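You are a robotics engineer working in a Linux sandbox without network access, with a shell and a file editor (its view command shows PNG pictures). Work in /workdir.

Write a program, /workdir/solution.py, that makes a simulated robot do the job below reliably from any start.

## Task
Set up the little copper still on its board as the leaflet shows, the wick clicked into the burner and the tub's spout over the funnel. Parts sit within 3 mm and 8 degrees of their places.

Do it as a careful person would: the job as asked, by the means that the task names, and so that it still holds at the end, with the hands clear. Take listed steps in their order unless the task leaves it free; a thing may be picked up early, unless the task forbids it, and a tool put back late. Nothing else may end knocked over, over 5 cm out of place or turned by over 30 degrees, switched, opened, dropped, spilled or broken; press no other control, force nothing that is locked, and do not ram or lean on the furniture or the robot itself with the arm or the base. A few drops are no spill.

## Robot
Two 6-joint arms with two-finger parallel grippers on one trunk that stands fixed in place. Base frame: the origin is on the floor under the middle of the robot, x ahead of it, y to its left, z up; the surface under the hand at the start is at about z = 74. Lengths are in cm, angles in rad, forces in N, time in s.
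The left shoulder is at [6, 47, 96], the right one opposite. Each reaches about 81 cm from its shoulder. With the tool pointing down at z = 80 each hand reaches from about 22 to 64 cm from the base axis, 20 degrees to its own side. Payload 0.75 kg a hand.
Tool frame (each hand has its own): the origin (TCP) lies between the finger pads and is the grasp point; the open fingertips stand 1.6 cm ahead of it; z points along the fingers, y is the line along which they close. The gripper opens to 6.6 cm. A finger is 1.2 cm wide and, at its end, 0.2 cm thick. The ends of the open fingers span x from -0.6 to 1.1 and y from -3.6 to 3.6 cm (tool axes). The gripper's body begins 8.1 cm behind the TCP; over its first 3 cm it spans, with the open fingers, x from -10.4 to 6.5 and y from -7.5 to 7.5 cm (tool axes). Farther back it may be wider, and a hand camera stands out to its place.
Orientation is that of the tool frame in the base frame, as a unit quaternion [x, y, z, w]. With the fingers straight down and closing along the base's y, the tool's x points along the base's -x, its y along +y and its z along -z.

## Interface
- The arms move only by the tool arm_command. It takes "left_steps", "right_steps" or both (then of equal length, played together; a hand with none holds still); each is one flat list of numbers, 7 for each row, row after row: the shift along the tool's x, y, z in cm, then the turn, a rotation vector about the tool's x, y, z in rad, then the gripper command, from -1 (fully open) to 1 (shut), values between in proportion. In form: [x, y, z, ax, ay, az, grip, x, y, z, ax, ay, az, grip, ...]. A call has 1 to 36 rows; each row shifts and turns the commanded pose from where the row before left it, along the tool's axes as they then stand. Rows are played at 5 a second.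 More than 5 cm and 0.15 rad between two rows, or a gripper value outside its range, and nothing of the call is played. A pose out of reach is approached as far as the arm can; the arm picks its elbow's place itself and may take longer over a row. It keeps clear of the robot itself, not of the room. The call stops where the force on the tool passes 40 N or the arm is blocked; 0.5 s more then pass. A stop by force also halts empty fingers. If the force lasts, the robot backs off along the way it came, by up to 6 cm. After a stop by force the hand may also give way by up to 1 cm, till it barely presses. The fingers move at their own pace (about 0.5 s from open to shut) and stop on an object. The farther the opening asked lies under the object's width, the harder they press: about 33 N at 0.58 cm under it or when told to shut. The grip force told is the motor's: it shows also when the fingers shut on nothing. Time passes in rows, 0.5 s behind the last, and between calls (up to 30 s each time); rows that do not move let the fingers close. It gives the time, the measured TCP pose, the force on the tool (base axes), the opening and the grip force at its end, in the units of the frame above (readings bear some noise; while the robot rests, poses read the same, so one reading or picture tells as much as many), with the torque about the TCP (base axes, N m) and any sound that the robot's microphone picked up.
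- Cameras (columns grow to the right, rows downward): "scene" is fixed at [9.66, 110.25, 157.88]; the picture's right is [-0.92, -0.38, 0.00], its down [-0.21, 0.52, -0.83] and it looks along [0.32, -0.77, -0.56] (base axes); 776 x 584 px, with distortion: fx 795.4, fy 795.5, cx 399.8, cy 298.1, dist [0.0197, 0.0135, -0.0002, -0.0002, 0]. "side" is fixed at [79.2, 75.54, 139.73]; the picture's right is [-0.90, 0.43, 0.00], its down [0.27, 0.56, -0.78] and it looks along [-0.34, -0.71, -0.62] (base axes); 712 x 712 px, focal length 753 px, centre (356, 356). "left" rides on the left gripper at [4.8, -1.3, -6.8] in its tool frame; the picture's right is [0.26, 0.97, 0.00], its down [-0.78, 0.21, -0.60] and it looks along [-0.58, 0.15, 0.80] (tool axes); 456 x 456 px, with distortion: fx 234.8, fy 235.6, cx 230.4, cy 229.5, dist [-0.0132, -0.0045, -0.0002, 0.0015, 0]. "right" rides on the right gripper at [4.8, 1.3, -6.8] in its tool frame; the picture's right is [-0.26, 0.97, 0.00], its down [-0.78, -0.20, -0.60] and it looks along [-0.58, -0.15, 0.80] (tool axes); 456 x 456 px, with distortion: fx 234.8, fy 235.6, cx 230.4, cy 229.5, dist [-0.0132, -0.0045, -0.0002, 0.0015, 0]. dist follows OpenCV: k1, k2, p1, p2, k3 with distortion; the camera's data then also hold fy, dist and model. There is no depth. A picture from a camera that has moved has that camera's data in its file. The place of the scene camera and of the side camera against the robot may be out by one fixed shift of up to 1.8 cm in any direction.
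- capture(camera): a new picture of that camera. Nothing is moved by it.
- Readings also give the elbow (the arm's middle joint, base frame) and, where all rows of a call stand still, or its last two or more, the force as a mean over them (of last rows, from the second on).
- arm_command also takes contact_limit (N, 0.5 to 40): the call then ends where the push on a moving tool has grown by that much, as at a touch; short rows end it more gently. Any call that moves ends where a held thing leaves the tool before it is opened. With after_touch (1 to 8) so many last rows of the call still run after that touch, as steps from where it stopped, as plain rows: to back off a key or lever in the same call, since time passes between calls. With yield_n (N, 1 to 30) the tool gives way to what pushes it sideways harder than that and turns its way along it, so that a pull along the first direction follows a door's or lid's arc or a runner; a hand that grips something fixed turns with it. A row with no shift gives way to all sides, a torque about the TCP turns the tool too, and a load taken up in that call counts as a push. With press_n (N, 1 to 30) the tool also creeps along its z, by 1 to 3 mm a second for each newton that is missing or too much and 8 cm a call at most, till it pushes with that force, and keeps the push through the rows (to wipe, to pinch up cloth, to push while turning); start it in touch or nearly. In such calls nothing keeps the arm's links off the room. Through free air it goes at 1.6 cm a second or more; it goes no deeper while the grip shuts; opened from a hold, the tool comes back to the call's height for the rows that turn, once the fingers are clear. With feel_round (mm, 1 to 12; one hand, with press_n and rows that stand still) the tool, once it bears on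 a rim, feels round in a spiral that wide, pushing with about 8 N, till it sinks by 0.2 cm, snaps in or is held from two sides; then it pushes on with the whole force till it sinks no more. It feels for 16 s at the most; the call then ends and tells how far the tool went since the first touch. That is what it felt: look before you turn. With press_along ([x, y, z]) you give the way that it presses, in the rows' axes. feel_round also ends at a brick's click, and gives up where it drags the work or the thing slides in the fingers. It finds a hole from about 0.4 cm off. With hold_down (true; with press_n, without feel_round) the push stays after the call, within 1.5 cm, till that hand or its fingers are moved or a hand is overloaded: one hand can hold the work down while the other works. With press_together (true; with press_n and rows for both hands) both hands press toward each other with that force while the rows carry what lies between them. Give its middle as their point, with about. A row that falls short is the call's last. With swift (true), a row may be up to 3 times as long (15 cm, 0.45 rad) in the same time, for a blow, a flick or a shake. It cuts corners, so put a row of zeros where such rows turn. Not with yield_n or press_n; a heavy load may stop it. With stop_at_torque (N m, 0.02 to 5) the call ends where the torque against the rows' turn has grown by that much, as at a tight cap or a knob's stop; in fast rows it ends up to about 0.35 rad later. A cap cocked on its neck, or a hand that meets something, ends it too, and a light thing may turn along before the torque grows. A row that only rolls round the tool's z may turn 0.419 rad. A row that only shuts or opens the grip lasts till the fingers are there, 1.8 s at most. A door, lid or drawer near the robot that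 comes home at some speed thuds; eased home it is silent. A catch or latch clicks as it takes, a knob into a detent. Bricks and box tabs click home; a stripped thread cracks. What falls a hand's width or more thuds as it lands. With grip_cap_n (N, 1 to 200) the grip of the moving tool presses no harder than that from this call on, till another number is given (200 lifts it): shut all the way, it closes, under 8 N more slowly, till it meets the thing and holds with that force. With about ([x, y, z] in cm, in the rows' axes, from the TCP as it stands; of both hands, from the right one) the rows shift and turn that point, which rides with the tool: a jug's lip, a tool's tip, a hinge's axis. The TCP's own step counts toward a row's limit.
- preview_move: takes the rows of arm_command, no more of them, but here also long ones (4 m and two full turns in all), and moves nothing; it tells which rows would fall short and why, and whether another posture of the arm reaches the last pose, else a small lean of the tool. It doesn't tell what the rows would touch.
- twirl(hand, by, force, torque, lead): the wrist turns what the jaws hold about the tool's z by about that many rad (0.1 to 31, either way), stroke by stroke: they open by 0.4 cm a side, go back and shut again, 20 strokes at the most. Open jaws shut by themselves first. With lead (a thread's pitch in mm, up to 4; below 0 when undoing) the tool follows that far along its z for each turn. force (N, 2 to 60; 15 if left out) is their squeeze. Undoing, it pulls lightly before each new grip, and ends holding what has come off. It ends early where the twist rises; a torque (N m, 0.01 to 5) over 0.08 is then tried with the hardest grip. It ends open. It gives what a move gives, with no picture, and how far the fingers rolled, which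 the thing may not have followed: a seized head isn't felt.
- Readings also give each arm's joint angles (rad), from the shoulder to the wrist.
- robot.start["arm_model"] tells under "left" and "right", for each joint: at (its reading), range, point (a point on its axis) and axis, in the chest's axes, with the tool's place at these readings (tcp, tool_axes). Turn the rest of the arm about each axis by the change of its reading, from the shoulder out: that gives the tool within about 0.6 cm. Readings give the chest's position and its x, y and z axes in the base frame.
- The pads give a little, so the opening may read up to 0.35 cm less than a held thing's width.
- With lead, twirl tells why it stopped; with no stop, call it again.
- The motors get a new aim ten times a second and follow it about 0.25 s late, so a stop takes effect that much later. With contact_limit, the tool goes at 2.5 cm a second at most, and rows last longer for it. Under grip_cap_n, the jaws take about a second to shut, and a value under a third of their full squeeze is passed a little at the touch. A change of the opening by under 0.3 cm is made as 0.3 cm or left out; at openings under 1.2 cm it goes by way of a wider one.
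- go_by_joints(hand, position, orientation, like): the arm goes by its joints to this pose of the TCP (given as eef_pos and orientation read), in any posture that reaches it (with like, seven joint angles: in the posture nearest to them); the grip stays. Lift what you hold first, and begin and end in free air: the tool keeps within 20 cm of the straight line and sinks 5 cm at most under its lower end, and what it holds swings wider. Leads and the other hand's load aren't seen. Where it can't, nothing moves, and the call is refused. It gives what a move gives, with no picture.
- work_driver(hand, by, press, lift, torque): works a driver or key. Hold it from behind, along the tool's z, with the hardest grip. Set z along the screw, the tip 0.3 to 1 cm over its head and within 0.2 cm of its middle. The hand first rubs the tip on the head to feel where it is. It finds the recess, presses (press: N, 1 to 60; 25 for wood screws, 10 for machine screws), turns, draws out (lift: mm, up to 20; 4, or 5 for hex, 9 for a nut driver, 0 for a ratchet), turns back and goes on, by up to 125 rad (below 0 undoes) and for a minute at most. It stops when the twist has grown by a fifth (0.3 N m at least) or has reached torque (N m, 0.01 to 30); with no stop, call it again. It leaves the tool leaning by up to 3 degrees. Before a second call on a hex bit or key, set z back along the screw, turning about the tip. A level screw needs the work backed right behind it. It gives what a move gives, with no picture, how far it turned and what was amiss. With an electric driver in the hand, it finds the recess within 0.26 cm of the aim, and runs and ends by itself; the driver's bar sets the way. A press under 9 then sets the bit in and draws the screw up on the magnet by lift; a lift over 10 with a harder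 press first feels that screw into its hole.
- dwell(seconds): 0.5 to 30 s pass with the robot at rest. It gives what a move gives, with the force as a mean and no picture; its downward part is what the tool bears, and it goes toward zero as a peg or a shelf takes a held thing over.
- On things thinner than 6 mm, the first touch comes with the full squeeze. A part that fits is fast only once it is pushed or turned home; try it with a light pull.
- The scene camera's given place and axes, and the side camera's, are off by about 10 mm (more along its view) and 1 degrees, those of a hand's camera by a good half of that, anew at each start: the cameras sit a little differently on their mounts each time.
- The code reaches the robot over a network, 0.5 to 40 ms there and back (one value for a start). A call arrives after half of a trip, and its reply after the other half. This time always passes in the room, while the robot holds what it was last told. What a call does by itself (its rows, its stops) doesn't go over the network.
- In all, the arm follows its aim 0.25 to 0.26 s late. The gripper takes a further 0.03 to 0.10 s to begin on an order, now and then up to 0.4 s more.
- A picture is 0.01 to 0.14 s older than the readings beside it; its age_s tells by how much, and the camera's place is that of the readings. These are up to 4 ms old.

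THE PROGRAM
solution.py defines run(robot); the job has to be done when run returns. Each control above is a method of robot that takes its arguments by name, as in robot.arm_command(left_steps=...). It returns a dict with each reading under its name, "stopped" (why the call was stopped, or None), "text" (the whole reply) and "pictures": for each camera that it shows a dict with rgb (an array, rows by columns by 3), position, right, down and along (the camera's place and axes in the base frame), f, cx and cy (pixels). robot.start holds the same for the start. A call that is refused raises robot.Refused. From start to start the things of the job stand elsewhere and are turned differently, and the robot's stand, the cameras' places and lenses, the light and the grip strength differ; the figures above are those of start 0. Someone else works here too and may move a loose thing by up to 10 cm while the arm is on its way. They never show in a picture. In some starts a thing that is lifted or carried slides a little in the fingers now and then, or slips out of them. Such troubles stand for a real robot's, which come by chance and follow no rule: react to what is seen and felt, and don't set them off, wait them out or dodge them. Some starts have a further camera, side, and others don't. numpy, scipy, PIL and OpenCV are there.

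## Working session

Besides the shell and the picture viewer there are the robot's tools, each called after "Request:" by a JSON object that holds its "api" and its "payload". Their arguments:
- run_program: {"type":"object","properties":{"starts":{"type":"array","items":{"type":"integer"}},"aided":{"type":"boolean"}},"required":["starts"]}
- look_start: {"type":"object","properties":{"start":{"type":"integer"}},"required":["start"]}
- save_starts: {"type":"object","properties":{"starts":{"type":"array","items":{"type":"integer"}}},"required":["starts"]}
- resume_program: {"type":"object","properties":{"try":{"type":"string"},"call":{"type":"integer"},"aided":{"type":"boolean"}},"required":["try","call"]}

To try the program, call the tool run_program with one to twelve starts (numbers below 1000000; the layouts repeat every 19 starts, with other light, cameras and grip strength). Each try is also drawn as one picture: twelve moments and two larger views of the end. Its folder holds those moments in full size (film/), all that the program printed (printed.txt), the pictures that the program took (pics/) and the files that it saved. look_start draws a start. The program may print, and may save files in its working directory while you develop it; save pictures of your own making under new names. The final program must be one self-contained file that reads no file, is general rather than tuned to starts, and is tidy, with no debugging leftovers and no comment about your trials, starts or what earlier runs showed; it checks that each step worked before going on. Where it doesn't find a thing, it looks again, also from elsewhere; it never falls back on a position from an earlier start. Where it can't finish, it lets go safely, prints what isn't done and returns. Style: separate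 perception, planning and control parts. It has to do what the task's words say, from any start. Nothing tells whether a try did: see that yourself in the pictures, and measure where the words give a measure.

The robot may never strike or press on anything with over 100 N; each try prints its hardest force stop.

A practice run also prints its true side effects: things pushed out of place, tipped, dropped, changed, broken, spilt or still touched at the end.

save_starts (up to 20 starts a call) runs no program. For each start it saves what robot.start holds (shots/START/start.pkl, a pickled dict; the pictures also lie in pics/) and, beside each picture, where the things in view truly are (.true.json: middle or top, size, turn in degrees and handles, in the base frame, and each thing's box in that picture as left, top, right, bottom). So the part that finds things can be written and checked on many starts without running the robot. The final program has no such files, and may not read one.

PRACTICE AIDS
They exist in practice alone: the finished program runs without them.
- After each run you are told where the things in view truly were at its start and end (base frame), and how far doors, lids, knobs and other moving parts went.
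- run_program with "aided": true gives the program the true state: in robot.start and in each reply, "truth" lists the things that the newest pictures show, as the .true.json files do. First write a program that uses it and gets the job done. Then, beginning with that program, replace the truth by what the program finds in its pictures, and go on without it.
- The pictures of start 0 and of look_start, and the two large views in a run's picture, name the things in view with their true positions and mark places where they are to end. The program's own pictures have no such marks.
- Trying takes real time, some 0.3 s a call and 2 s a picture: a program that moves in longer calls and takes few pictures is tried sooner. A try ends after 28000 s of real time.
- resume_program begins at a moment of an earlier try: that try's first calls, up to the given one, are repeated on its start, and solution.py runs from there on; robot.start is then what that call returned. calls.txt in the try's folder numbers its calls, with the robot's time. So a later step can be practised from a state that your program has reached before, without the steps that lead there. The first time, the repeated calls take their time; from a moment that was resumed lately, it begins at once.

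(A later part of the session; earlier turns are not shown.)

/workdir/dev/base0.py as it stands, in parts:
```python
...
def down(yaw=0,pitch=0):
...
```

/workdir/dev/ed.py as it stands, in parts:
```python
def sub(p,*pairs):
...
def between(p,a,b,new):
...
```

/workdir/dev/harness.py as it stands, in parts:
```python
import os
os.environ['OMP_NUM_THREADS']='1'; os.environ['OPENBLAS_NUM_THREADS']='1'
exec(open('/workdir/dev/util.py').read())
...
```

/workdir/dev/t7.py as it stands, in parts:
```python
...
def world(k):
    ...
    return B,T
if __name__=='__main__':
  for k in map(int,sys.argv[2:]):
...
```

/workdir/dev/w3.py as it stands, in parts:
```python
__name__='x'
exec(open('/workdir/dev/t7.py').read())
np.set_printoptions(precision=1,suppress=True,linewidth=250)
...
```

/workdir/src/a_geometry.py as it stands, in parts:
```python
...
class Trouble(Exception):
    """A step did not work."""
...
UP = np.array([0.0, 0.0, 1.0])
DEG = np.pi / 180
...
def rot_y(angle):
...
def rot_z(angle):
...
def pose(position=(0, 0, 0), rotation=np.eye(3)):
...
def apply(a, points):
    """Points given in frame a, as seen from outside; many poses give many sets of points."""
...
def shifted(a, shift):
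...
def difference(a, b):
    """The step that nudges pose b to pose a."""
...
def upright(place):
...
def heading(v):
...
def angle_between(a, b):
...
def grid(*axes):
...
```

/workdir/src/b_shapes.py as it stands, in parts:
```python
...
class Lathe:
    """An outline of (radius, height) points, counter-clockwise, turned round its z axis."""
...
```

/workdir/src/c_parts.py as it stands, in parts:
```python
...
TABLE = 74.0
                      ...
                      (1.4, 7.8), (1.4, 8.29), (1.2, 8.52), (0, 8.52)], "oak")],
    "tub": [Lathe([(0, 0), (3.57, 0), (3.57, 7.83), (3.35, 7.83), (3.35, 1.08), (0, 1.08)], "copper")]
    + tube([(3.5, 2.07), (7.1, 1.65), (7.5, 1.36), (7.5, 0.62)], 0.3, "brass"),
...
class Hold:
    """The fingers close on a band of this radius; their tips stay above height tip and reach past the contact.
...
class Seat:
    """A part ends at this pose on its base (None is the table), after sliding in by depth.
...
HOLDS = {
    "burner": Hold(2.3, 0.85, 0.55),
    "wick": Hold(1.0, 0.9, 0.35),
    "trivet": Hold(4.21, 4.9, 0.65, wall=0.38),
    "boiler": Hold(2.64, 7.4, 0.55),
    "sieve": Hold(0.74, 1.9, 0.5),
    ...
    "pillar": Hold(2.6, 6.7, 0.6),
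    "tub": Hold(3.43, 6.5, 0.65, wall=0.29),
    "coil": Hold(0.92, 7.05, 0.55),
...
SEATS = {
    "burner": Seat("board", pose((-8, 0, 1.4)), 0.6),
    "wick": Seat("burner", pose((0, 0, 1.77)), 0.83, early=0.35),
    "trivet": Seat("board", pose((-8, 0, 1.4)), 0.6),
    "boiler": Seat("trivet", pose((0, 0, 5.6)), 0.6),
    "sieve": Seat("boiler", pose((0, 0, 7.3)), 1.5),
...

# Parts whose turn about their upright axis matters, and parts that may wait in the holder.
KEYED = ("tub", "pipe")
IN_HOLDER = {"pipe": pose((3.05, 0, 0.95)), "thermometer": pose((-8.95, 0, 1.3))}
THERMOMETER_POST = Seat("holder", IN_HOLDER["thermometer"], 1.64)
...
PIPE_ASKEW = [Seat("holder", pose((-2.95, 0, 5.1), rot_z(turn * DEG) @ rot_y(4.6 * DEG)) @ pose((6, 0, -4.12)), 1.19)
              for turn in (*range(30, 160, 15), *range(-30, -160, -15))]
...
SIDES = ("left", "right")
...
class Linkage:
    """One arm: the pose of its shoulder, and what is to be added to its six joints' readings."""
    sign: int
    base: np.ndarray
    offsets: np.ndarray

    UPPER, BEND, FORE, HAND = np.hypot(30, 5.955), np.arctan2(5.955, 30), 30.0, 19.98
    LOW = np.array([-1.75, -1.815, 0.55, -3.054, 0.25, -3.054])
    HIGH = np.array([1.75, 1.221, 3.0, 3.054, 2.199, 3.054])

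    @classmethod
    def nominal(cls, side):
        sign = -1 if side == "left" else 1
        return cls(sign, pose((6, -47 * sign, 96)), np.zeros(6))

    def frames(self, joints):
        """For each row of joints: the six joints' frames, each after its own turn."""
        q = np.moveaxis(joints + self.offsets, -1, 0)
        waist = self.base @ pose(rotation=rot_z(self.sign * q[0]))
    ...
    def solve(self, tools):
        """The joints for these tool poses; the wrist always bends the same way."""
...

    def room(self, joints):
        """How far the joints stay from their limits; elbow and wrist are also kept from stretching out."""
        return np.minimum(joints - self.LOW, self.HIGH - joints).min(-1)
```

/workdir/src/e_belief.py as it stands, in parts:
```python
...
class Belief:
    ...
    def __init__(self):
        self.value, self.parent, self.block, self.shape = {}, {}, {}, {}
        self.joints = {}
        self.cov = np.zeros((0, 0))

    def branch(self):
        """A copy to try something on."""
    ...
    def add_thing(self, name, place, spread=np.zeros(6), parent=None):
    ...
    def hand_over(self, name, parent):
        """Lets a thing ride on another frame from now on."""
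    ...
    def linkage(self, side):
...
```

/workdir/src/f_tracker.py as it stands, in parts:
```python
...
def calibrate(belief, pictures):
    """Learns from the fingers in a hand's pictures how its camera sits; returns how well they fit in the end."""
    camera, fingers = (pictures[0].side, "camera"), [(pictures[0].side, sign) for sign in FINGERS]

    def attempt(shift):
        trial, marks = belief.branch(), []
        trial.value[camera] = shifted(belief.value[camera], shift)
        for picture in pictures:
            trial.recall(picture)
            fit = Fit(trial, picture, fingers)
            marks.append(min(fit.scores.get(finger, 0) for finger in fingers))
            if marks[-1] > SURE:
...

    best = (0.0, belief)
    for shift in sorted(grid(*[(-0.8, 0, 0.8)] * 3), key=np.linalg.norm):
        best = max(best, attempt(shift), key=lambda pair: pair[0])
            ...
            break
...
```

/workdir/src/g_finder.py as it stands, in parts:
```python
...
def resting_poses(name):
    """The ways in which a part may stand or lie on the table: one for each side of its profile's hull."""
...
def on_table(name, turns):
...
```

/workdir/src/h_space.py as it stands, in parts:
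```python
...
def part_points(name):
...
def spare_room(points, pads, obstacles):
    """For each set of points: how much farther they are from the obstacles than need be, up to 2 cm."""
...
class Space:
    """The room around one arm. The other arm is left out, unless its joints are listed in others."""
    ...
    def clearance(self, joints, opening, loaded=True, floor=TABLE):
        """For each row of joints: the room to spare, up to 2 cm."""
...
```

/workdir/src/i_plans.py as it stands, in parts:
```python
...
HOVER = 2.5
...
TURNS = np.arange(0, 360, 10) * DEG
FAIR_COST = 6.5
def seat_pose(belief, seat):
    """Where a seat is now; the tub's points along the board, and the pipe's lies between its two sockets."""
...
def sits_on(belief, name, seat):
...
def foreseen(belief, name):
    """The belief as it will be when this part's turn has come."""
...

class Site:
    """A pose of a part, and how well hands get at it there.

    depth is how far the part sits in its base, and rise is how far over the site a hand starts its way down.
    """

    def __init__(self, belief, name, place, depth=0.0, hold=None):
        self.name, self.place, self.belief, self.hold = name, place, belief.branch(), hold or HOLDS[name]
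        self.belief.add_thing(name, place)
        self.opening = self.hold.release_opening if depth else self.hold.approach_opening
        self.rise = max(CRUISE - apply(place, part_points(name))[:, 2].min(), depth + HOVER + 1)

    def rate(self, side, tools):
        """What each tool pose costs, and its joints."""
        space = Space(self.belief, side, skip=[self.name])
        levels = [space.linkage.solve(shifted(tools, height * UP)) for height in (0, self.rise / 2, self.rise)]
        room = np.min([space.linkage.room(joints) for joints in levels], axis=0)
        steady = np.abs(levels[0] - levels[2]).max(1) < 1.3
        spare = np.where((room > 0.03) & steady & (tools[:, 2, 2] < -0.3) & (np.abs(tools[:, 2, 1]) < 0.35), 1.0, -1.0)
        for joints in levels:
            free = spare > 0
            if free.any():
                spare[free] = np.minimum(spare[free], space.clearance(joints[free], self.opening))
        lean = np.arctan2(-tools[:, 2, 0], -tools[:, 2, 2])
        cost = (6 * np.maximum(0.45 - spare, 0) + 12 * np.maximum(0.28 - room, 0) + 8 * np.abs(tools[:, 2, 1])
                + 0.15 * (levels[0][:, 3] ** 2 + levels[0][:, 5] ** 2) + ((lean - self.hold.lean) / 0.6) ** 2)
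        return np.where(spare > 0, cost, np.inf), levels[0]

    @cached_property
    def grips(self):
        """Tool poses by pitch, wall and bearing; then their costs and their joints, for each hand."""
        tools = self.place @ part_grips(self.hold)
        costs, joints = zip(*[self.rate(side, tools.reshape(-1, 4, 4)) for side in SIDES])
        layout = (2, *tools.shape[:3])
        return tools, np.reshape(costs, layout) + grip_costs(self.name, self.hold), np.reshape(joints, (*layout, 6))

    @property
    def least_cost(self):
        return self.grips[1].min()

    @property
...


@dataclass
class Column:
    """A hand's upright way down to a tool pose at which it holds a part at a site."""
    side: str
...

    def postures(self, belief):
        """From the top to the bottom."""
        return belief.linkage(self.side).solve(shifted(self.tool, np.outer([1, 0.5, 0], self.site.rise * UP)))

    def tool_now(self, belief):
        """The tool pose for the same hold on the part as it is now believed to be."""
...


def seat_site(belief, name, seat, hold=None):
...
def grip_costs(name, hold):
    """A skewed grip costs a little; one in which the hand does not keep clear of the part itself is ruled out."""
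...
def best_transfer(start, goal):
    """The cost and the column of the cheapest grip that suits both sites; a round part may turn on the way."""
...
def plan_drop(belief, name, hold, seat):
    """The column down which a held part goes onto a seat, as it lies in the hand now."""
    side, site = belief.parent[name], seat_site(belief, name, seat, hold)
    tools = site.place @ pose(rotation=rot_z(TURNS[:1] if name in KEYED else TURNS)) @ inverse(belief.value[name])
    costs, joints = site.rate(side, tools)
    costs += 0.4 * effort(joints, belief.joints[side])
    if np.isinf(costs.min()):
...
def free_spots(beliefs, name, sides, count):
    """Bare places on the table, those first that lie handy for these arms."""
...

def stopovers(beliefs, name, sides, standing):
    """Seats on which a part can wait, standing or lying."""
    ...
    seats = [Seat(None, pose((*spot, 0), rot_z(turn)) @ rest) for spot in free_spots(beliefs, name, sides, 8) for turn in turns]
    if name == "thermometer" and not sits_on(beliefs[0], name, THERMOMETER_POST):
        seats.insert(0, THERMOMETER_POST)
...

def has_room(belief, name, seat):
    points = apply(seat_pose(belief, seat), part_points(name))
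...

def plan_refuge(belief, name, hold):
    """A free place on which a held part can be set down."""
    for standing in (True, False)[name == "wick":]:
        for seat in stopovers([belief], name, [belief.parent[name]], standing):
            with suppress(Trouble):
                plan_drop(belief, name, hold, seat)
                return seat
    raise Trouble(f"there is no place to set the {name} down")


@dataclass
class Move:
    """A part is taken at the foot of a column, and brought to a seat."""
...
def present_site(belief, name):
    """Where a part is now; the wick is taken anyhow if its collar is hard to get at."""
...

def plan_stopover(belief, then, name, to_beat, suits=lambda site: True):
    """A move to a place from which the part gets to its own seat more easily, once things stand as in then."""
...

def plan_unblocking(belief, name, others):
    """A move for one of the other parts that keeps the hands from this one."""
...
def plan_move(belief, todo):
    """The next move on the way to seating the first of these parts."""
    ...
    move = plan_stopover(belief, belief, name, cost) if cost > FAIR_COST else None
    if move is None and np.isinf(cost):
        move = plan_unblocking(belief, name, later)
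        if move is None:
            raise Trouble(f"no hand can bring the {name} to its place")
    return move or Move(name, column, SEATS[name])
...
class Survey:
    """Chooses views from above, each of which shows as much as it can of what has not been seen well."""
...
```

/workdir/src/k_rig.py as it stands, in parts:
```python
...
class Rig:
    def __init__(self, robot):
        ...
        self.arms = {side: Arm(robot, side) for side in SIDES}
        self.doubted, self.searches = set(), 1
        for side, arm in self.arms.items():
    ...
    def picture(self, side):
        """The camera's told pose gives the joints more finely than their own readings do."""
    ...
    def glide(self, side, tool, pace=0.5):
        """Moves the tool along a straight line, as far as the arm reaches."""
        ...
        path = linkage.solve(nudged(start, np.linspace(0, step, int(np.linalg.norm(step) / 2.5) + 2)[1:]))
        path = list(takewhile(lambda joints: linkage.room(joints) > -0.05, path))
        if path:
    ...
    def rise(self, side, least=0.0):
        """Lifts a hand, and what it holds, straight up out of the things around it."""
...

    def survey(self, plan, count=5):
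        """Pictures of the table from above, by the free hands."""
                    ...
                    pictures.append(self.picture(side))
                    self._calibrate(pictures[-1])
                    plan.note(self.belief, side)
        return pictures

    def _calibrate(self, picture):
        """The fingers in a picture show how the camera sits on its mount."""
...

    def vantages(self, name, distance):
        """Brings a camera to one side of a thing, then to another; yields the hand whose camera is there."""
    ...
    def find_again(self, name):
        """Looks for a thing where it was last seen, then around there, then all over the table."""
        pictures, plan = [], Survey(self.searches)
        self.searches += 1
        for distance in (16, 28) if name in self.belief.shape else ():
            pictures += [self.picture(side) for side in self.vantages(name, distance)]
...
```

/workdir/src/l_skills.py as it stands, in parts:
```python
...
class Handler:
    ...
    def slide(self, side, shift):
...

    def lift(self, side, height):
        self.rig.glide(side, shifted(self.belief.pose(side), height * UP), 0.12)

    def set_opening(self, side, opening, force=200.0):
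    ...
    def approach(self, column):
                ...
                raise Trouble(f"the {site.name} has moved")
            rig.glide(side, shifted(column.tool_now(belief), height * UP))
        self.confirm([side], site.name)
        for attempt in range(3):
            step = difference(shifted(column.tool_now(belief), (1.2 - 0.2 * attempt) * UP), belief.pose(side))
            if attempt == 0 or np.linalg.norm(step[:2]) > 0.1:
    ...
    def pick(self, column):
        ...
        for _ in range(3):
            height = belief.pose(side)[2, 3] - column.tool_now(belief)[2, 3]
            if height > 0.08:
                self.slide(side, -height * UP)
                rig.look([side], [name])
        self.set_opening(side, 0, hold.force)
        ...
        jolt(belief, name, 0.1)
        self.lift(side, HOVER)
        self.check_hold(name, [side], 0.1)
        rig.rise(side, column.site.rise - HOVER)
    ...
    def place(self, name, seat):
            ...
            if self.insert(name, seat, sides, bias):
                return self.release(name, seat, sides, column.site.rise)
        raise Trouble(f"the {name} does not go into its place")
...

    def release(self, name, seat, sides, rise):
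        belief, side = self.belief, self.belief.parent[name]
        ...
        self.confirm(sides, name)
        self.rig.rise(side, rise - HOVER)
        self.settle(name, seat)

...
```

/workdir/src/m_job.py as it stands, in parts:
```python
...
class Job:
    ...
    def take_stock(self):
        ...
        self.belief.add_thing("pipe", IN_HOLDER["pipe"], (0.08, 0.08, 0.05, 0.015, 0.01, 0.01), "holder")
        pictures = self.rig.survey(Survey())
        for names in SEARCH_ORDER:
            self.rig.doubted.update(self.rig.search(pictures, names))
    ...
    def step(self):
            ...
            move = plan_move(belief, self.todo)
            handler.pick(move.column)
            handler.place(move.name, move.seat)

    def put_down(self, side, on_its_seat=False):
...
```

```bash
cd /workdir && cp -r src /tmp/src_bak3 && grep -n "def upright" -A3 src/*.py; grep -n "def shifted" -A6 src/a_geometry.py; python - <<'E'
exec(open('dev/ed.py').read())
sub('src/c_parts.py',
 '''    "tub": [Lathe([(0, 0), (3.57, 0), (3.57, 7.83), (3.35, 7.83), (3.35, 1.08), (0, 1.08)], "copper")]''',
 '''    "tub": [Lathe([(0, 0), (3.57, 0), (3.57, 6.54), (3.64, 6.54), (3.64, 6.79), (3.57, 6.79), (3.57, 7.83), (3.35, 7.83),
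                   (3.35, 1.08), (0, 1.08)], "copper")]''',
 'Hold(3.43, 6.5, 0.65, wall=0.29)','Hold(3.43, 6.3, 1.0, wall=0.29, lean=0.3)',
 '''    HIGH = np.array([1.75, 1.221, 3.0, 3.054, 2.199, 3.054])
''','''    HIGH = np.array([1.75, 1.221, 3.0, 3.054, 2.199, 3.054])
    EASED = np.array([0, 0, 0.17, 0, 0.13, 0])
''',
 '''    def room(self, joints):
        """How far the joints stay from their limits; elbow and wrist are also kept from stretching out."""
        return np.minimum(joints - self.LOW, self.HIGH - joints).min(-1)''',
 '''    def room(self, joints, eased=False):
        """How far the joints stay from their limits; elbow and wrist are kept from stretching out, less so if eased."""
        return np.minimum(joints - self.LOW + eased * self.EASED, self.HIGH - joints).min(-1)''')
sub('src/f_tracker.py','sorted(grid(*[(-0.8, 0, 0.8)] * 3), key=np.linalg.norm):','sorted(grid(*[np.linspace(-1.5, 1.5, 5)] * 3), key=np.linalg.norm)[:117]:')
sub('src/e_belief.py','''        self.joints = {}
''','''        self.joints, self.failed_grips = {}, {}
''')
between('src/i_plans.py','class Site:','    @cached_property\n    def grips','''class Site:
    """A pose of a part, and how well hands get at it there.

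    depth is how far the part sits in its base, and rise is how far over the site a hand starts its way down.
    """

    def __init__(self, belief, name, place, depth=0.0, hold=None):
        self.name, self.place, self.belief, self.hold = name, place, belief.branch(), hold or HOLDS[name]
        self.belief.add_thing(name, place)
        self.opening = self.hold.release_opening if depth else self.hold.approach_opening
        self.way = place[:3, 2] if self.hold.wall else UP
        self.rise = max(CRUISE - apply(place, part_points(name))[:, 2].min(), depth + HOVER + 1) + HOVER * (1 - self.way[2])

    def before(self, tools, distance):
        """Tool poses on the way to these: a hand comes from above, but gets at a wall along the part's axis."""
        return shifted(tools, min(distance, HOVER) * self.way + max(distance - HOVER, 0) * UP)

    def rate(self, side, tools, eased=False):
        """What each tool pose costs, and its joints; eased limits are for a part that is in the hand already."""
        space = Space(self.belief, side, skip=[self.name])
        levels = [space.linkage.solve(self.before(tools, distance)) for distance in (0, self.rise / 2, self.rise)]
        room = space.linkage.room(np.array(levels)).min(0)
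        fair = ((space.linkage.room(np.array(levels), eased).min(0) > 0.03) & (np.abs(levels[0] - levels[2]).max(1) < 1.3)
                & (tools[:, 2, 2] < -0.3) & (np.abs(tools[:, 2, 1]) < 0.35 + 0.2 * eased))
        spare, least = np.where(fair, 1.0, -1.0), -0.1 * eased
        checks = [(space, joints) for joints in levels]
        if not upright(self.place) and not eased:
            checks += [(Space(self.belief, side), space.linkage.solve(self.before(tools, gap))) for gap in (1.2, 2.5, 4.5)]
        for space, joints in checks:
            free = spare > least
            if free.any():
                spare[free] = np.minimum(spare[free], space.clearance(joints[free], self.opening))
        lean = np.arctan2(-tools[:, 2, 0], -tools[:, 2, 2])
        stretch = np.maximum(1.15 - np.minimum(levels[0][:, 2], levels[2][:, 2]), 0)
        cost = (6 * np.maximum(0.45 - spare, 0) + 12 * np.maximum(0.28 - room, 0) + (1 + 3 * (self.name in KEYED)) * stretch
                + 8 * np.abs(tools[:, 2, 1]) + 0.15 * (levels[0][:, 3] ** 2 + levels[0][:, 5] ** 2)
                + ((lean - self.hold.lean) / 0.6) ** 2)
        return np.where(spare > least, cost, np.inf), levels[0]

''')
sub('src/i_plans.py',
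'''        layout = (2, *tools.shape[:3])
        return tools, np.reshape(costs, layout) + grip_costs(self.name, self.hold), np.reshape(joints, (*layout, 6))''',
'''        costs = np.reshape(costs, (2, *tools.shape[:3])) + grip_costs(self.name, self.hold)
        for failed in self.belief.failed_grips.get(self.name, ()):
            costs += 0.8 * (np.linalg.norm((tools - failed)[..., :3, :] * (1, 1, 1, 0.1), axis=(-1, -2)) < 0.6)
        return tools, costs, np.reshape(joints, (*costs.shape, 6))''',
'"""A hand\'s upright way down to a tool pose at which it holds a part at a site."""','"""A hand\'s way down to a tool pose at which it holds a part at a site."""',
'''        return belief.linkage(self.side).solve(shifted(self.tool, np.outer([1, 0.5, 0], self.site.rise * UP)))''',
'''        tools = [self.site.before(self.tool, share * self.site.rise) for share in (1, 0.5, 0)]
        return belief.linkage(self.side).solve(np.array(tools))''',
'''    side, site = belief.parent[name], seat_site(belief, name, seat, hold)
''','''    side, site = belief.parent[name], seat_site(belief, name, seat, hold)
    if seat.base is None:
        site = Site(belief, name, shifted(site.place, 0.25 * UP), hold=hold)
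''',
'site.rate(side, tools)\n    costs += 0.4','site.rate(side, tools, eased=True)\n    costs += 0.4')
between('src/i_plans.py','def stopovers(','def has_room','''def table_seats(beliefs, name, sides, attitude):
    """Free places on the table for a part that is tilted like this, turned every way about the upright."""
    turns = TURNS[:1] if upright(attitude) and name not in KEYED else TURNS[::4]
    rest = on_table(name, attitude[None, :3, :3])[0]
    return [Seat(None, pose((*spot, 0), rot_z(turn)) @ rest) for spot in free_spots(beliefs, name, sides, 8) for turn in turns]


def standing_seats(beliefs, name, sides):
    """Seats on which a part can wait upright."""
    if name == "pipe":
        return [seat for seat in PIPE_ASKEW if all(has_room(belief, name, seat) for belief in beliefs)]
    post = [THERMOMETER_POST] * (name == "thermometer" and not sits_on(beliefs[0], name, THERMOMETER_POST))
    return [] if name == "wick" else post + table_seats(beliefs, name, sides, pose())


def lying_seats(beliefs, name, sides):
    return table_seats(beliefs, name, sides, min(resting_poses(name), key=lambda rest: abs(rest[2, 2] - 0.2)))


''')
between('src/i_plans.py','def plan_refuge','@dataclass\nclass Move','''def plan_refuge(belief, name, hold):
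    """A free place on which a held part can be set down: standing, lying, or else just as it hangs in the hand."""
    where = [belief], name, [belief.parent[name]]
    for seat in standing_seats(*where) + lying_seats(*where) + table_seats(*where, belief.pose(name)):
        with suppress(Trouble):
            plan_drop(belief, name, hold, seat)
            return seat
    raise Trouble(f"there is no place to set the {name} down")


''')
between('src/i_plans.py','def plan_stopover','def plan_unblocking','''def best_stop(start, goals, seats, then, to_beat, suits=lambda site: True):
    """The move to that one of the seats from which the part gets on to a goal most easily, if it beats a cost."""
    belief, name, move = start.belief, start.name, None
    for seat in seats if np.isfinite(start.least_cost) else ():
        later = seat_site(then, name, seat)
        second = min(best_transfer(later, goal)[0] for goal in goals)
        if 1 + second < to_beat:
            stop = seat_site(belief, name, seat, start.hold)
            first, column = best_transfer(start, stop)
            if 1 + first < to_beat and suits(stop):
                to_beat, move = 1 + max(first, second), Move(name, column, seat)
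        if to_beat < FAIR_COST - 1:
            break
    return move


def plan_stopover(belief, then, name, to_beat, suits=lambda site: True):
    """A move to a place from which the part gets to its own seat more easily, once things stand as in then."""
    start, goal = present_site(belief, name), seat_site(then, name, SEATS[name])
    where = [belief, then], name, {start.best_side, goal.best_side}
    seats = standing_seats(*where) + ([] if start.place[2, 2] > 0.9 else lying_seats(*where))
    return best_stop(start, [goal], seats, then, to_beat, suits)


def plan_righting(belief, name):
    """A move that gets a fallen part onto its foot, if need be aslant, or else lays it so that the next move can."""
    start = present_site(belief, name)
    where = [belief], name, [start.best_side]
    seats = standing_seats(*where)[:18]
    if name in ROCKS_UPRIGHT:
        seats += table_seats(*where, pose(rotation=rot_y(20 * DEG)))[:27]
    stands = [seat_site(belief, name, seat) for seat in seats]
    for seat, stand in zip(seats, stands):
        cost, column = best_transfer(start, stand)
        if cost < 2 * FAIR_COST:
            return Move(name, column, seat)
    return best_stop(start, stands, lying_seats(*where), belief, np.inf) if stands else None


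''')
sub('src/i_plans.py','''    if move is None and np.isinf(cost):
        move = plan_unblocking(belief, name, later)
''','''    if move is None and np.isinf(cost):
        move = None if upright(belief.pose(name)) else plan_righting(belief, name)
        move = move or plan_unblocking(belief, name, later)
''')
sub('src/c_parts.py','''# Parts whose turn about their upright axis matters, and parts that may wait in the holder.
KEYED = ("tub", "pipe")
''','''# Parts whose turn about their upright axis matters, parts that settle on their foot when they are let go aslant,
# and parts that may wait in the holder.
KEYED = ("tub", "pipe")
ROCKS_UPRIGHT = ("burner", "trivet", "boiler", "sieve", "helmet", "flask", "tub", "coil")
''')
sub('src/k_rig.py','''linkage.room(joints) > -0.05, path''','''linkage.room(joints, eased=True) > -0.03, path''',
'''                    self._calibrate(pictures[-1])
''','')
between('src/k_rig.py','    def _calibrate','    def vantages','')
sub('src/m_job.py','''        pictures = self.rig.survey(Survey())
''','''        pictures = self.rig.survey(self.rig.new_survey())
        for side in SIDES:
            if calibrate(self.belief, [picture for picture in pictures if picture.side == side]) < 0.8:
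                raise Trouble(f"the {side} camera does not show its fingers clearly")
''','''            handler.pick(move.column)
            handler.place(move.name, move.seat)
''','''            failed = belief.failed_grips.get(move.name, ())
            belief.failed_grips[move.name] = (*failed, move.column.tool)
            handler.pick(move.column)
            handler.place(move.name, move.seat)
            belief.failed_grips[move.name] = failed
''')
sub('src/k_rig.py','''        pictures, plan = [], Survey(self.searches)
        self.searches += 1
''','''        pictures, plan = [], self.new_survey()
''','''    def survey(self, plan''','''    def new_survey(self):
        """Each search gets views of its own."""
        self.searches += 1
        return Survey(self.searches)

    def survey(self, plan''','self.doubted, self.searches = set(), 1','self.doubted, self.searches = set(), -1')
sub('src/l_skills.py','rig.glide(side, shifted(column.tool_now(belief), height * UP))','rig.glide(side, site.before(column.tool_now(belief), height))',
'difference(shifted(column.tool_now(belief), (1.2 - 0.2 * attempt) * UP), belief.pose(side))','difference(site.before(column.tool_now(belief), 1.2 - 0.2 * attempt), belief.pose(side))',
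'''            height = belief.pose(side)[2, 3] - column.tool_now(belief)[2, 3]
            if height > 0.08:
                self.slide(side, -height * UP)
''','''            gap = (belief.pose(side) - column.tool_now(belief))[:3, 3] @ column.site.way
            if gap > 0.08:
                self.slide(side, -gap * column.site.way)
''',
'''    def lift(self, side, height):
        self.rig.glide(side, shifted(self.belief.pose(side), height * UP), 0.12)
''','''    def draw_back(self, side, way=UP):
        self.rig.glide(side, shifted(self.belief.pose(side), HOVER * way), 0.12)
''','''        self.lift(side, HOVER)
        self.check_hold''','''        self.draw_back(side)
        self.check_hold''','''        self.lift(side, HOVER)
        jolt''','''        self.draw_back(side, site.way)
        jolt''','self.release(name, seat, sides, column.site.rise)','self.release(name, seat, sides, column.site)','def release(self, name, seat, sides, rise):','def release(self, name, seat, sides, site):',
'self.rig.rise(side, rise - HOVER)\n        self.settle','self.rig.rise(side, site.rise - HOVER)\n        self.settle')
E
cat > dev/t9.py <<'E'
# righting coverage: python dev/t9.py N part...
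import os; os.environ['OMP_NUM_THREADS']='1'
exec(open('/workdir/dev/t7.py').read().split('if __name__')[0])
rng=np.random.default_rng(1)
for name in sys.argv[2:]:
  for rest in resting_poses(name):
    tilt=int(angle_between(rest[:3,2],UP)/DEG)
    if tilt<5 or (tilt>170 and name not in('burner','sieve','funnel','thermometer')) or (name,tilt) in (('pillar',153),('helmet',56),('coil',126),('flask',116),('boiler',33),('pipe',71),('pipe',68)): continue
    out=[]; t0=time.time()
    for k in rng.choice(19,int(sys.argv[1]),replace=False):
        B,T=world(k); B=foreseen(B,name); todo=list(SEATS)[list(SEATS).index(name):]
        for _ in range(200):
            xy=T[name][:2,3]+rng.normal(size=2)*(2+_/10); p=pose((*xy,0),rot_z(rng.uniform(0,6.3)))@rest
            if spare_room(apply(p,part_points(name))[None],np.full(len(part_points(name)),.2),Space(B,'left',skip=[name]).obstacles)[0]>0: break
        B.add_thing(name,p); line=''
        for step in range(5):
            try: m=plan_move(B,todo)
            except Trouble: line+='X'; break
            n=m.name; h=m.column.side; g=seat_pose(B,m.seat); B.joints[h]=m.column.postures(B)[-1]; B.hand_over(n,h)
            try: plan_drop(B,n,m.column.site.hold,m.seat)
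            except Trouble: line+='!'
            if m.seat is SEATS[name]: line+='G'; break
            a=angle_between(g[:3,2],UP)/DEG; line+='o' if n!=name else 's' if a<8 else 't' if a<25 else 'l'
            if 8<a<25: g=pose((*g[:2,3],TABLE),rot_z(heading(g[:3,0])))
            B.add_thing(n,g)
        out.append(line)
    print(name,tilt,' '.join(out),'%.0fs'%(time.time()-t0),flush=True)
E
(python dev/t9.py 6 burner trivet boiler sieve helmet flask > /tmp/a.txt 2>&1 & python dev/t9.py 6 funnel pillar tub coil pipe thermometer > /tmp/b.txt 2>&1; wait); cat /tmp/a.txt /tmp/b.txt
```

```text
src/a_geometry.py:117:def upright(place):
src/a_geometry.py-118-    return place[2, 2] > 0.97
src/a_geometry.py-119-
src/a_geometry.py-120-
94:def shifted(a, shift):
95-    return pose(a[..., :3, 3] + shift, a[..., :3, :3])
96-
97-
98-def nudged(a, step):
99-    """The pose a, shifted by step[:3] and turned about its own origin by step[3:]."""
100-    return pose(a[..., :3, 3] + step[..., :3], rot_exp(step[..., 3:]) @ a[..., :3, :3])
Still running in the background as job /tmp/bash_jobs.1000/be8852134ee9 (pid 8412).
```

```bash
cd /workdir; cat /tmp/bash_jobs.1000/be8852134ee9/rc 2>/dev/null; echo ---; cat /tmp/a.txt /tmp/b.txt; wc -l src/*.py; ps aux | grep python | head
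```

```text
---
burner 90 sG sG lsG sG olsG osG 67s
burner 179 lsG lG lsG olsG olsG olG 95s
trivet 90 X oG oG G oX oG 64s
boiler 90 G lG lG oG lG lG 19s
boiler 123 X X X X X X 72s
boiler 68 lG G G G G oG 8s
sieve 117 X X tG ltG X tG 68s
sieve 179 X X X X X X 47s
helmet 90 G oG G G olG X 24s
helmet 119 X lG lG olG X lG 46s
flask 90 oG lG lsG lG lsG lG 61s
funnel 56 sG G sG llG oG G 30s
funnel 90 lG lG lG olG lG lG 51s
funnel 179 X X X X X X 10s
pillar 88 sG olG G lG G lG 34s
tub 90 X sG X G X X 153s
tub 90 X X X X X X 127s
coil 93 G G G G X lG 19s
pipe 92 X ooooo X X X X 87s
pipe 92 lsG X X lsG X lsG 74s
thermometer 56 lG G sG G X G 20s
   140 src/a_geometry.py
   173 src/b_shapes.py
   253 src/c_parts.py
   167 src/d_picture.py
   146 src/e_belief.py
   158 src/f_tracker.py
   243 src/g_finder.py
   138 src/h_space.py
   414 src/i_plans.py
   132 src/j_arm.py
   163 src/k_rig.py
   228 src/l_skills.py
   122 src/m_job.py
  2477 total
agent     8446  0.0  0.0   4320  2692 ?        S    19:46   0:00 grep python
```

```bash
cd /workdir; cat src/m_job.py; cat src/l_skills.py
```

```text
# =====================================================================================
# The job
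# =====================================================================================

SEARCH_ORDER = [(name,) for name in ("board", "holder", "leaflet", "boiler", "tub", "trivet", "pillar", "coil", "helmet",
                                     "burner", "flask")] + [ALIKE, ("wick",)]


class Job:
    MOST_STEPS, MOST_TROUBLES = 80, 16

    def __init__(self, robot):
        self.rig = Rig(robot)
        self.belief, self.handler = self.rig.belief, Handler(self.rig)
        self.todo, self.stocked, self.silent_presses = list(SEATS), False, 0

    def take_stock(self):
        """Finds everything from above; the wick is so small that it gets a closer look afterwards."""
        self.belief.add_thing("holder", pose())
        self.belief.add_thing("pipe", IN_HOLDER["pipe"], (0.08, 0.08, 0.05, 0.015, 0.01, 0.01), "holder")
        pictures = self.rig.survey(self.rig.new_survey())
        for side in SIDES:
            if calibrate(self.belief, [picture for picture in pictures if picture.side == side]) < 0.8:
                raise Trouble(f"the {side} camera does not show its fingers clearly")
        for names in SEARCH_ORDER:
            self.rig.doubted.update(self.rig.search(pictures, names))
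        self.rig.doubted.add("wick")
        self.stocked = True

    def review(self):
        """Takes a closer look at the part last done, and at the next one's base, if they look wrong."""
        done = [name for name in SEATS if name not in self.todo and name != "wick"]
        for name in done:
            if name in self.rig.doubted and name in (done[-1], SEATS[self.todo[0]].base):
                if self.rig.still_there(name) and sits_on(self.belief, name, SEATS[name]):
                    self.rig.doubted.discard(name)
                else:
                    self.belief.hand_over(name, None)
                    self.rig.doubted.add(name)
                    self.todo.insert(0, name)

    def step(self):
        """Does the next thing that is due, whatever has happened before."""
        rig, belief, handler = self.rig, self.belief, self.handler
        for side in SIDES:
            handler.recover(side)
        lost = rig.find_lost(("board", "holder", "leaflet"))
        self.review()
        lost += rig.find_lost(self.todo)
        name = self.todo[0]
        for side in SIDES:
            if rig.held(side):
                return self.put_down(side, on_its_seat=bool(lost) and rig.held(side) == name)
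        if sits_on(belief, name, SEATS[name]):
            handler.settle(name, SEATS[name])
            if name == "wick":
                self.click_wick()
            self.todo.remove(name)
        else:
            move = plan_move(belief, self.todo)
            failed = belief.failed_grips.get(move.name, ())
            belief.failed_grips[move.name] = (*failed, move.column.tool)
            handler.pick(move.column)
            handler.place(move.name, move.seat)
            belief.failed_grips[move.name] = failed

    def put_down(self, side, on_its_seat=False):
        name = self.rig.held(side)
        self.handler.place(name, SEATS[name] if on_its_seat else plan_refuge(self.belief, name, self.handler.holds[side]))

    def click_wick(self):
        if not self.handler.press_wick():
            self.silent_presses += 1
            if self.silent_presses < 3:
                raise Trouble("the wick has not clicked")
            print("Not sure: the wick was pressed hard, but no click was heard")

    def inspect(self):
        """Looks the finished still over from both ends."""
        watched, scores = ["boiler", "helmet", "flask", "funnel", "tub", "pipe", "thermometer"], {}
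        for target in ("thermometer", "funnel"):
            for side in islice(self.rig.vantages(target, 26), 1):
                for name, score in self.rig.look([side], watched).items():
                    scores[name] = max(score, scores.get(name, 0))
        for name in watched + ["spout"]:
            if scores.get(name, 1) < 0.5 or (name in SEATS and not sits_on(self.belief, name, SEATS[name])):
                print(f"Not sure: the {name} does not seem to be in its place any more")

    def clear_hands(self):
        """Sets down what the hands still hold, and takes them away."""
        for side in SIDES:
            with suppress(Trouble):
                if self.rig.held(side):
                    self.put_down(side)
            if self.rig.held(side):
                self.handler.give_up(self.rig.held(side))
            with suppress(Trouble):
                self.handler.recover(side)
        for side in SIDES * 2:
            with suppress(Trouble):
                self.rig.park(side)

    def run(self):
        troubles = 0
        for _ in range(self.MOST_STEPS):
            if not self.todo or troubles > self.MOST_TROUBLES:
                break
            try:
                self.step() if self.stocked else self.take_stock()
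            except Trouble as trouble:
                troubles += 1
                print("Trying again:", trouble)
        with suppress(Trouble):
            if not self.todo:
                self.inspect()
        self.clear_hands()
        print("Not done: " + ", ".join(self.todo) if self.todo else "The still is set up.")


def run(robot):
    Job(robot).run()

# =====================================================================================
# Control: taking a part, setting it down and pressing the wick home
# =====================================================================================


class Handler:
    SETTLED = (0.07, 0.07, 0.02, 0.004, 0.004, 0.03)
    ON_TABLE = (0.3, 0.3, 0.02, 0.004, 0.004, 0.05)
    HIGH = 0.25
    RETRIES = [(0, 0, 0), (0.1, 0, 0), (-0.1, 0, 0), (0, 0.1, 0), (0, -0.1, 0)]

    def __init__(self, rig):
        self.rig, self.belief, self.holds = rig, rig.belief, {}

    def inch(self, side, step, tip=(0, 0, 0), tolerance=0.045):
        with self.rig.moving(side) as arm:
            arm.inch(step, tip, tolerance)

    def slide(self, side, shift):
        with self.rig.moving(side) as arm:
            arm.slide(shift)

    def draw_back(self, side, way=UP):
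        self.rig.glide(side, shifted(self.belief.pose(side), HOVER * way), 0.12)

    def set_opening(self, side, opening, force=200.0):
        with self.rig.moving(side) as arm:
            arm.set_opening(opening, force)
        self.belief.loosen((side, "slack"), Belief.SLACK)

    def confirm(self, sides, name, must_show=True):
        """Looks whether a thing, and what it rests on, are where they are believed to be."""
        scores = self.rig.look(sides, [name, self.belief.root(name)])
        shown = [scores[link] for link in self.belief.chain(name) if link in scores]
        if max(shown, default=not must_show) < SURE:
            self.rig.doubted.add(self.belief.root(name))
        if self.belief.root(name) in self.rig.doubted or scores.get(name, 1) < 0.5:
            raise Trouble(f"the {name} is not where it was believed to be")

    def approach(self, column):
        """Brings the open fingers to about a centimetre over their hold, looking all the way."""
        rig, belief, side, site = self.rig, self.belief, column.side, column.site
        rig.travel(side, column.postures(belief), site.hold.approach_opening)
        for height in ((site.rise + HOVER) / 2, HOVER):
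            self.confirm([side], site.name, must_show=False)
            if np.linalg.norm(belief.pose(site.name)[:3, 3] - site.place[:3, 3]) > 1.5:
                raise Trouble(f"the {site.name} has moved")
            rig.glide(side, site.before(column.tool_now(belief), height))
        self.confirm([side], site.name)
        for attempt in range(3):
            step = difference(site.before(column.tool_now(belief), 1.2 - 0.2 * attempt), belief.pose(side))
            if attempt == 0 or np.linalg.norm(step[:2]) > 0.1:
                self.inch(side, step * np.repeat([1, attempt == 0], 3), tolerance=0.08)
                self.confirm([side], site.name)

    def pick(self, column):
        rig, belief, side, name, hold = self.rig, self.belief, column.side, column.site.name, column.site.hold
        self.approach(column)
        for _ in range(3):
            gap = (belief.pose(side) - column.tool_now(belief))[:3, 3] @ column.site.way
            if gap > 0.08:
                self.slide(side, -gap * column.site.way)
                rig.look([side], [name])
        self.set_opening(side, 0, hold.force)
        if not -0.45 < rig.arms[side].width - hold.width < 0.3:
            self.set_opening(side, hold.approach_opening)
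            rig.doubted.add(name)
            raise Trouble(f"the fingers did not close on the {name} as they should")
        self.holds[side] = hold
        belief.hand_over(name, side)
        jolt(belief, name, 0.1)
        self.draw_back(side)
        self.check_hold(name, [side], 0.1)
        rig.rise(side, column.site.rise - HOVER)

    def press_wick(self):
        """Pushes on the wick's collar with the fingertips; tells whether it clicked."""
        column = plan_press(self.belief)
        self.approach(column)
        self.set_opening(column.side, WICK_ASTRIDE.width)
        with self.rig.moving(column.side) as arm:
            clicked = arm.press_until_click()
        self.belief.loosen((column.side, "slack"), Belief.SLACK)
        for name in self.belief.chain("wick"):
            jolt(self.belief, name, 0.05)
        return clicked

    def check_hold(self, name, sides, size):
        """Measures how a part lies in the hand, where it may have slid by about size."""
        belief, side = self.belief, self.belief.parent[name]
        hold = self.holds[side]
        jolt(belief, name, size)
        scores = self.rig.look(sides, [name])
        seen = scores.get(name, 0) >= SURE and (name != "tub" or scores.get("spout", 1) > 0.6)
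        pads = apply(inverse(belief.value[name]), grid([0.19], (-hold.width / 2, hold.width / 2), [1.3]))
        between = np.min([solid.distance(apply(inverse(solid.place), pads)) for solid in SHAPES[name]], 0).max() < 0.4
        if not (seen and between and self.rig.arms[side].width > hold.width - 0.6):
            raise Trouble(f"the {name} has slipped")

    def recover(self, side):
        """Lifts a hand clear after a trouble; a part that it no longer holds properly is given up."""
        rig, name = self.rig, self.rig.held(side)
        if name:
            try:
                self.check_hold(name, [side], 0.25)
            except Trouble:
                self.give_up(name)
        if not rig.held(side) and rig.arms[side].grip == 1:
            self.set_opening(side, rig.arms[side].width + 1.2)
        rig.rise(side)

    def give_up(self, name):
        """Lowers a part that may still be in the fingers onto a free place by touch, and counts it as lost."""
        rig, belief, side = self.rig, self.belief, self.belief.parent[name]
        hold = self.holds[side]
        if rig.arms[side].width > (hold.wall / 3 or hold.radius - 0.3):
            with suppress(Trouble):
                column = plan_drop(belief, name, hold, plan_refuge(belief, name, hold))
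                rig.travel(side, column.postures(belief))
                rig.glide(side, shifted(column.tool, 3 * UP))
            gap = apply(belief.pose(name), part_points(name))[:, 2].min() - TABLE
            with suppress(Trouble), rig.moving(side) as arm:
                arm.slide(-(gap + 0.3) * UP, contact_limit=8)
        belief.add_thing(name, belief.pose(name), np.ones(6))
        rig.doubted.add(name)

    def place(self, name, seat):
        rig, belief, side = self.rig, self.belief, self.belief.parent[name]
        column = plan_drop(belief, name, self.holds[side], seat)
        postures, sides = column.postures(belief), [side]
        rig.travel(side, postures)
        mouth = seat_pose(belief, seat)[:3, 3] + seat.depth * UP
        if seat.base and rig.take_view(other_side(side), mouth, [name, seat.base], busy=postures,
                                       across=column.tool[:3, 2] - column.tool[:3, 0]):
            sides.insert(0, other_side(side))
        if seat.base:
            self.confirm(sides, seat.base)
        self.check_hold(name, sides, 0.1)
        pull = pull_to_plan(belief, name) if seat is SEATS[name] else np.zeros(3)
        for bias in (pull, *np.array(self.RETRIES)):
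            if self.insert(name, seat, sides, bias):
                return self.release(name, seat, sides, column.site)
        raise Trouble(f"the {name} does not go into its place")

    def lacking(self, name, seat, goal):
        """The shift that would bring a held part to an offset from its seat."""
        return seat_error(self.belief, name, seat)[:3] + goal

    def steer(self, name, seat, sides, goal, turn=False):
        """Brings a held part to an offset from its seat, through free air, and looks."""
        belief, side = self.belief, self.belief.parent[name]
        step = seat_error(belief, name, seat) + np.r_[goal, 0, 0, 0]
        step[3:] *= turn and np.linalg.norm(step[3:]) > (0.008 if name == "pipe" else 0.015)
        tool = nudged(belief.pose(name), step) @ inverse(belief.value[name])
        if goal[2] > seat.depth + 2:
            self.rig.glide(side, tool)
        else:
            move = difference(tool, belief.pose(side)) * np.repeat([1, step[3:].any()], 3)
            self.inch(side, move, belief.value[name][:3, 3], 0.1 if turn else 0.045)
        jolt(belief, name, 0.02)
        self.rig.look(sides, [name])

    def lower(self, name, seat, sides, goal, caught=False):
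        """Lowers a held part toward an offset from its seat, where it may touch, and looks.

        A part that has caught on a rim is led a little past the middle, to make up for the joints' friction.
        """
        belief, side = self.belief, self.belief.parent[name]
        shift = self.lacking(name, seat, goal)
        if caught:
            shift = np.r_[shift[:2] + min(np.linalg.norm(shift[:2]), 0.08) * unit(shift[:2]), 0.6 * shift[2]]
        self.slide(side, shift if caught or np.linalg.norm(shift[:2]) > 0.12 else shift * UP)
        jolt(belief, name, 0.06)
        belief.loosen((side, "slack"), 0.5 * Belief.SLACK)
        for support in belief.chain(seat.base):
            jolt(belief, support, 0.02)
        self.rig.look(sides, [name])

    def insert(self, name, seat, sides, bias):
        """Lines a part up over its seat and lowers it; tells whether it went in."""
        self.steer(name, seat, sides, bias + (seat.depth + HOVER) * UP, turn=True)
        self.steer(name, seat, sides, bias + (seat.depth + 1.3) * UP, turn=True)
        for gap in (0.6, 0.5, 0.4, 0.35, 0.3):
            self.steer(name, seat, sides, bias + (seat.depth + gap) * UP)
            if np.linalg.norm(self.lacking(name, seat, bias)[:2]) < (0.06 if seat.base else 0.3):
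                break
        if seat.base is None:
            return self.touch_down(name, seat, sides)
        end = seat.early or -0.15
        for height in [*np.arange(seat.depth - 0.5, end + 0.4, -1.5), end]:
            for attempt in range(3):
                self.lower(name, seat, sides, bias + height * UP, caught=attempt > 0)
                if -self.lacking(name, seat, 0)[2] < max(height, 0) + self.HIGH:
                    break
            else:
                return False
        return True

    def touch_down(self, name, seat, sides):
        """Lowers a part onto the table until it sinks no more."""
        self.lower(name, seat, sides, -0.15 * UP)
        for _ in range(5):
            height = -self.lacking(name, seat, 0)[2]
            self.lower(name, seat, sides, (height - 0.35) * UP)
            if height + self.lacking(name, seat, 0)[2] < 0.12:
                return height < 0.8
        return False

    def release(self, name, seat, sides, site):
        belief, side = self.belief, self.belief.parent[name]
        belief.hand_over(name, seat.base)
        self.set_opening(side, self.holds[side].release_opening)
        belief.shake(name, (0.1, 0.1, 0.1 + seat.early / 2, 0.025, 0.025, 0.025))
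        self.rig.look(sides, [name])
        self.draw_back(side, site.way)
        jolt(belief, name, 0.05)
        self.confirm(sides, name)
        self.rig.rise(side, site.rise - HOVER)
        self.settle(name, seat)

    def settle(self, name, seat):
        """Checks that a part sits on its seat, and tells the belief that it rests there."""
        belief, error = self.belief, seat_error(self.belief, name, seat) * (0, 0, not seat.early, 1, 1, 0)
        if not (sits_on(belief, name, seat) if seat.base else np.linalg.norm(error * (1, 1, 1, 3, 3, 3)) < 0.8):
            belief.hand_over(name, None)
            raise Trouble(f"the {name} does not sit in its place")
        belief.add_thing(name, nudged(belief.pose(name), error), self.SETTLED if seat.base else self.ON_TABLE, seat.base)
```

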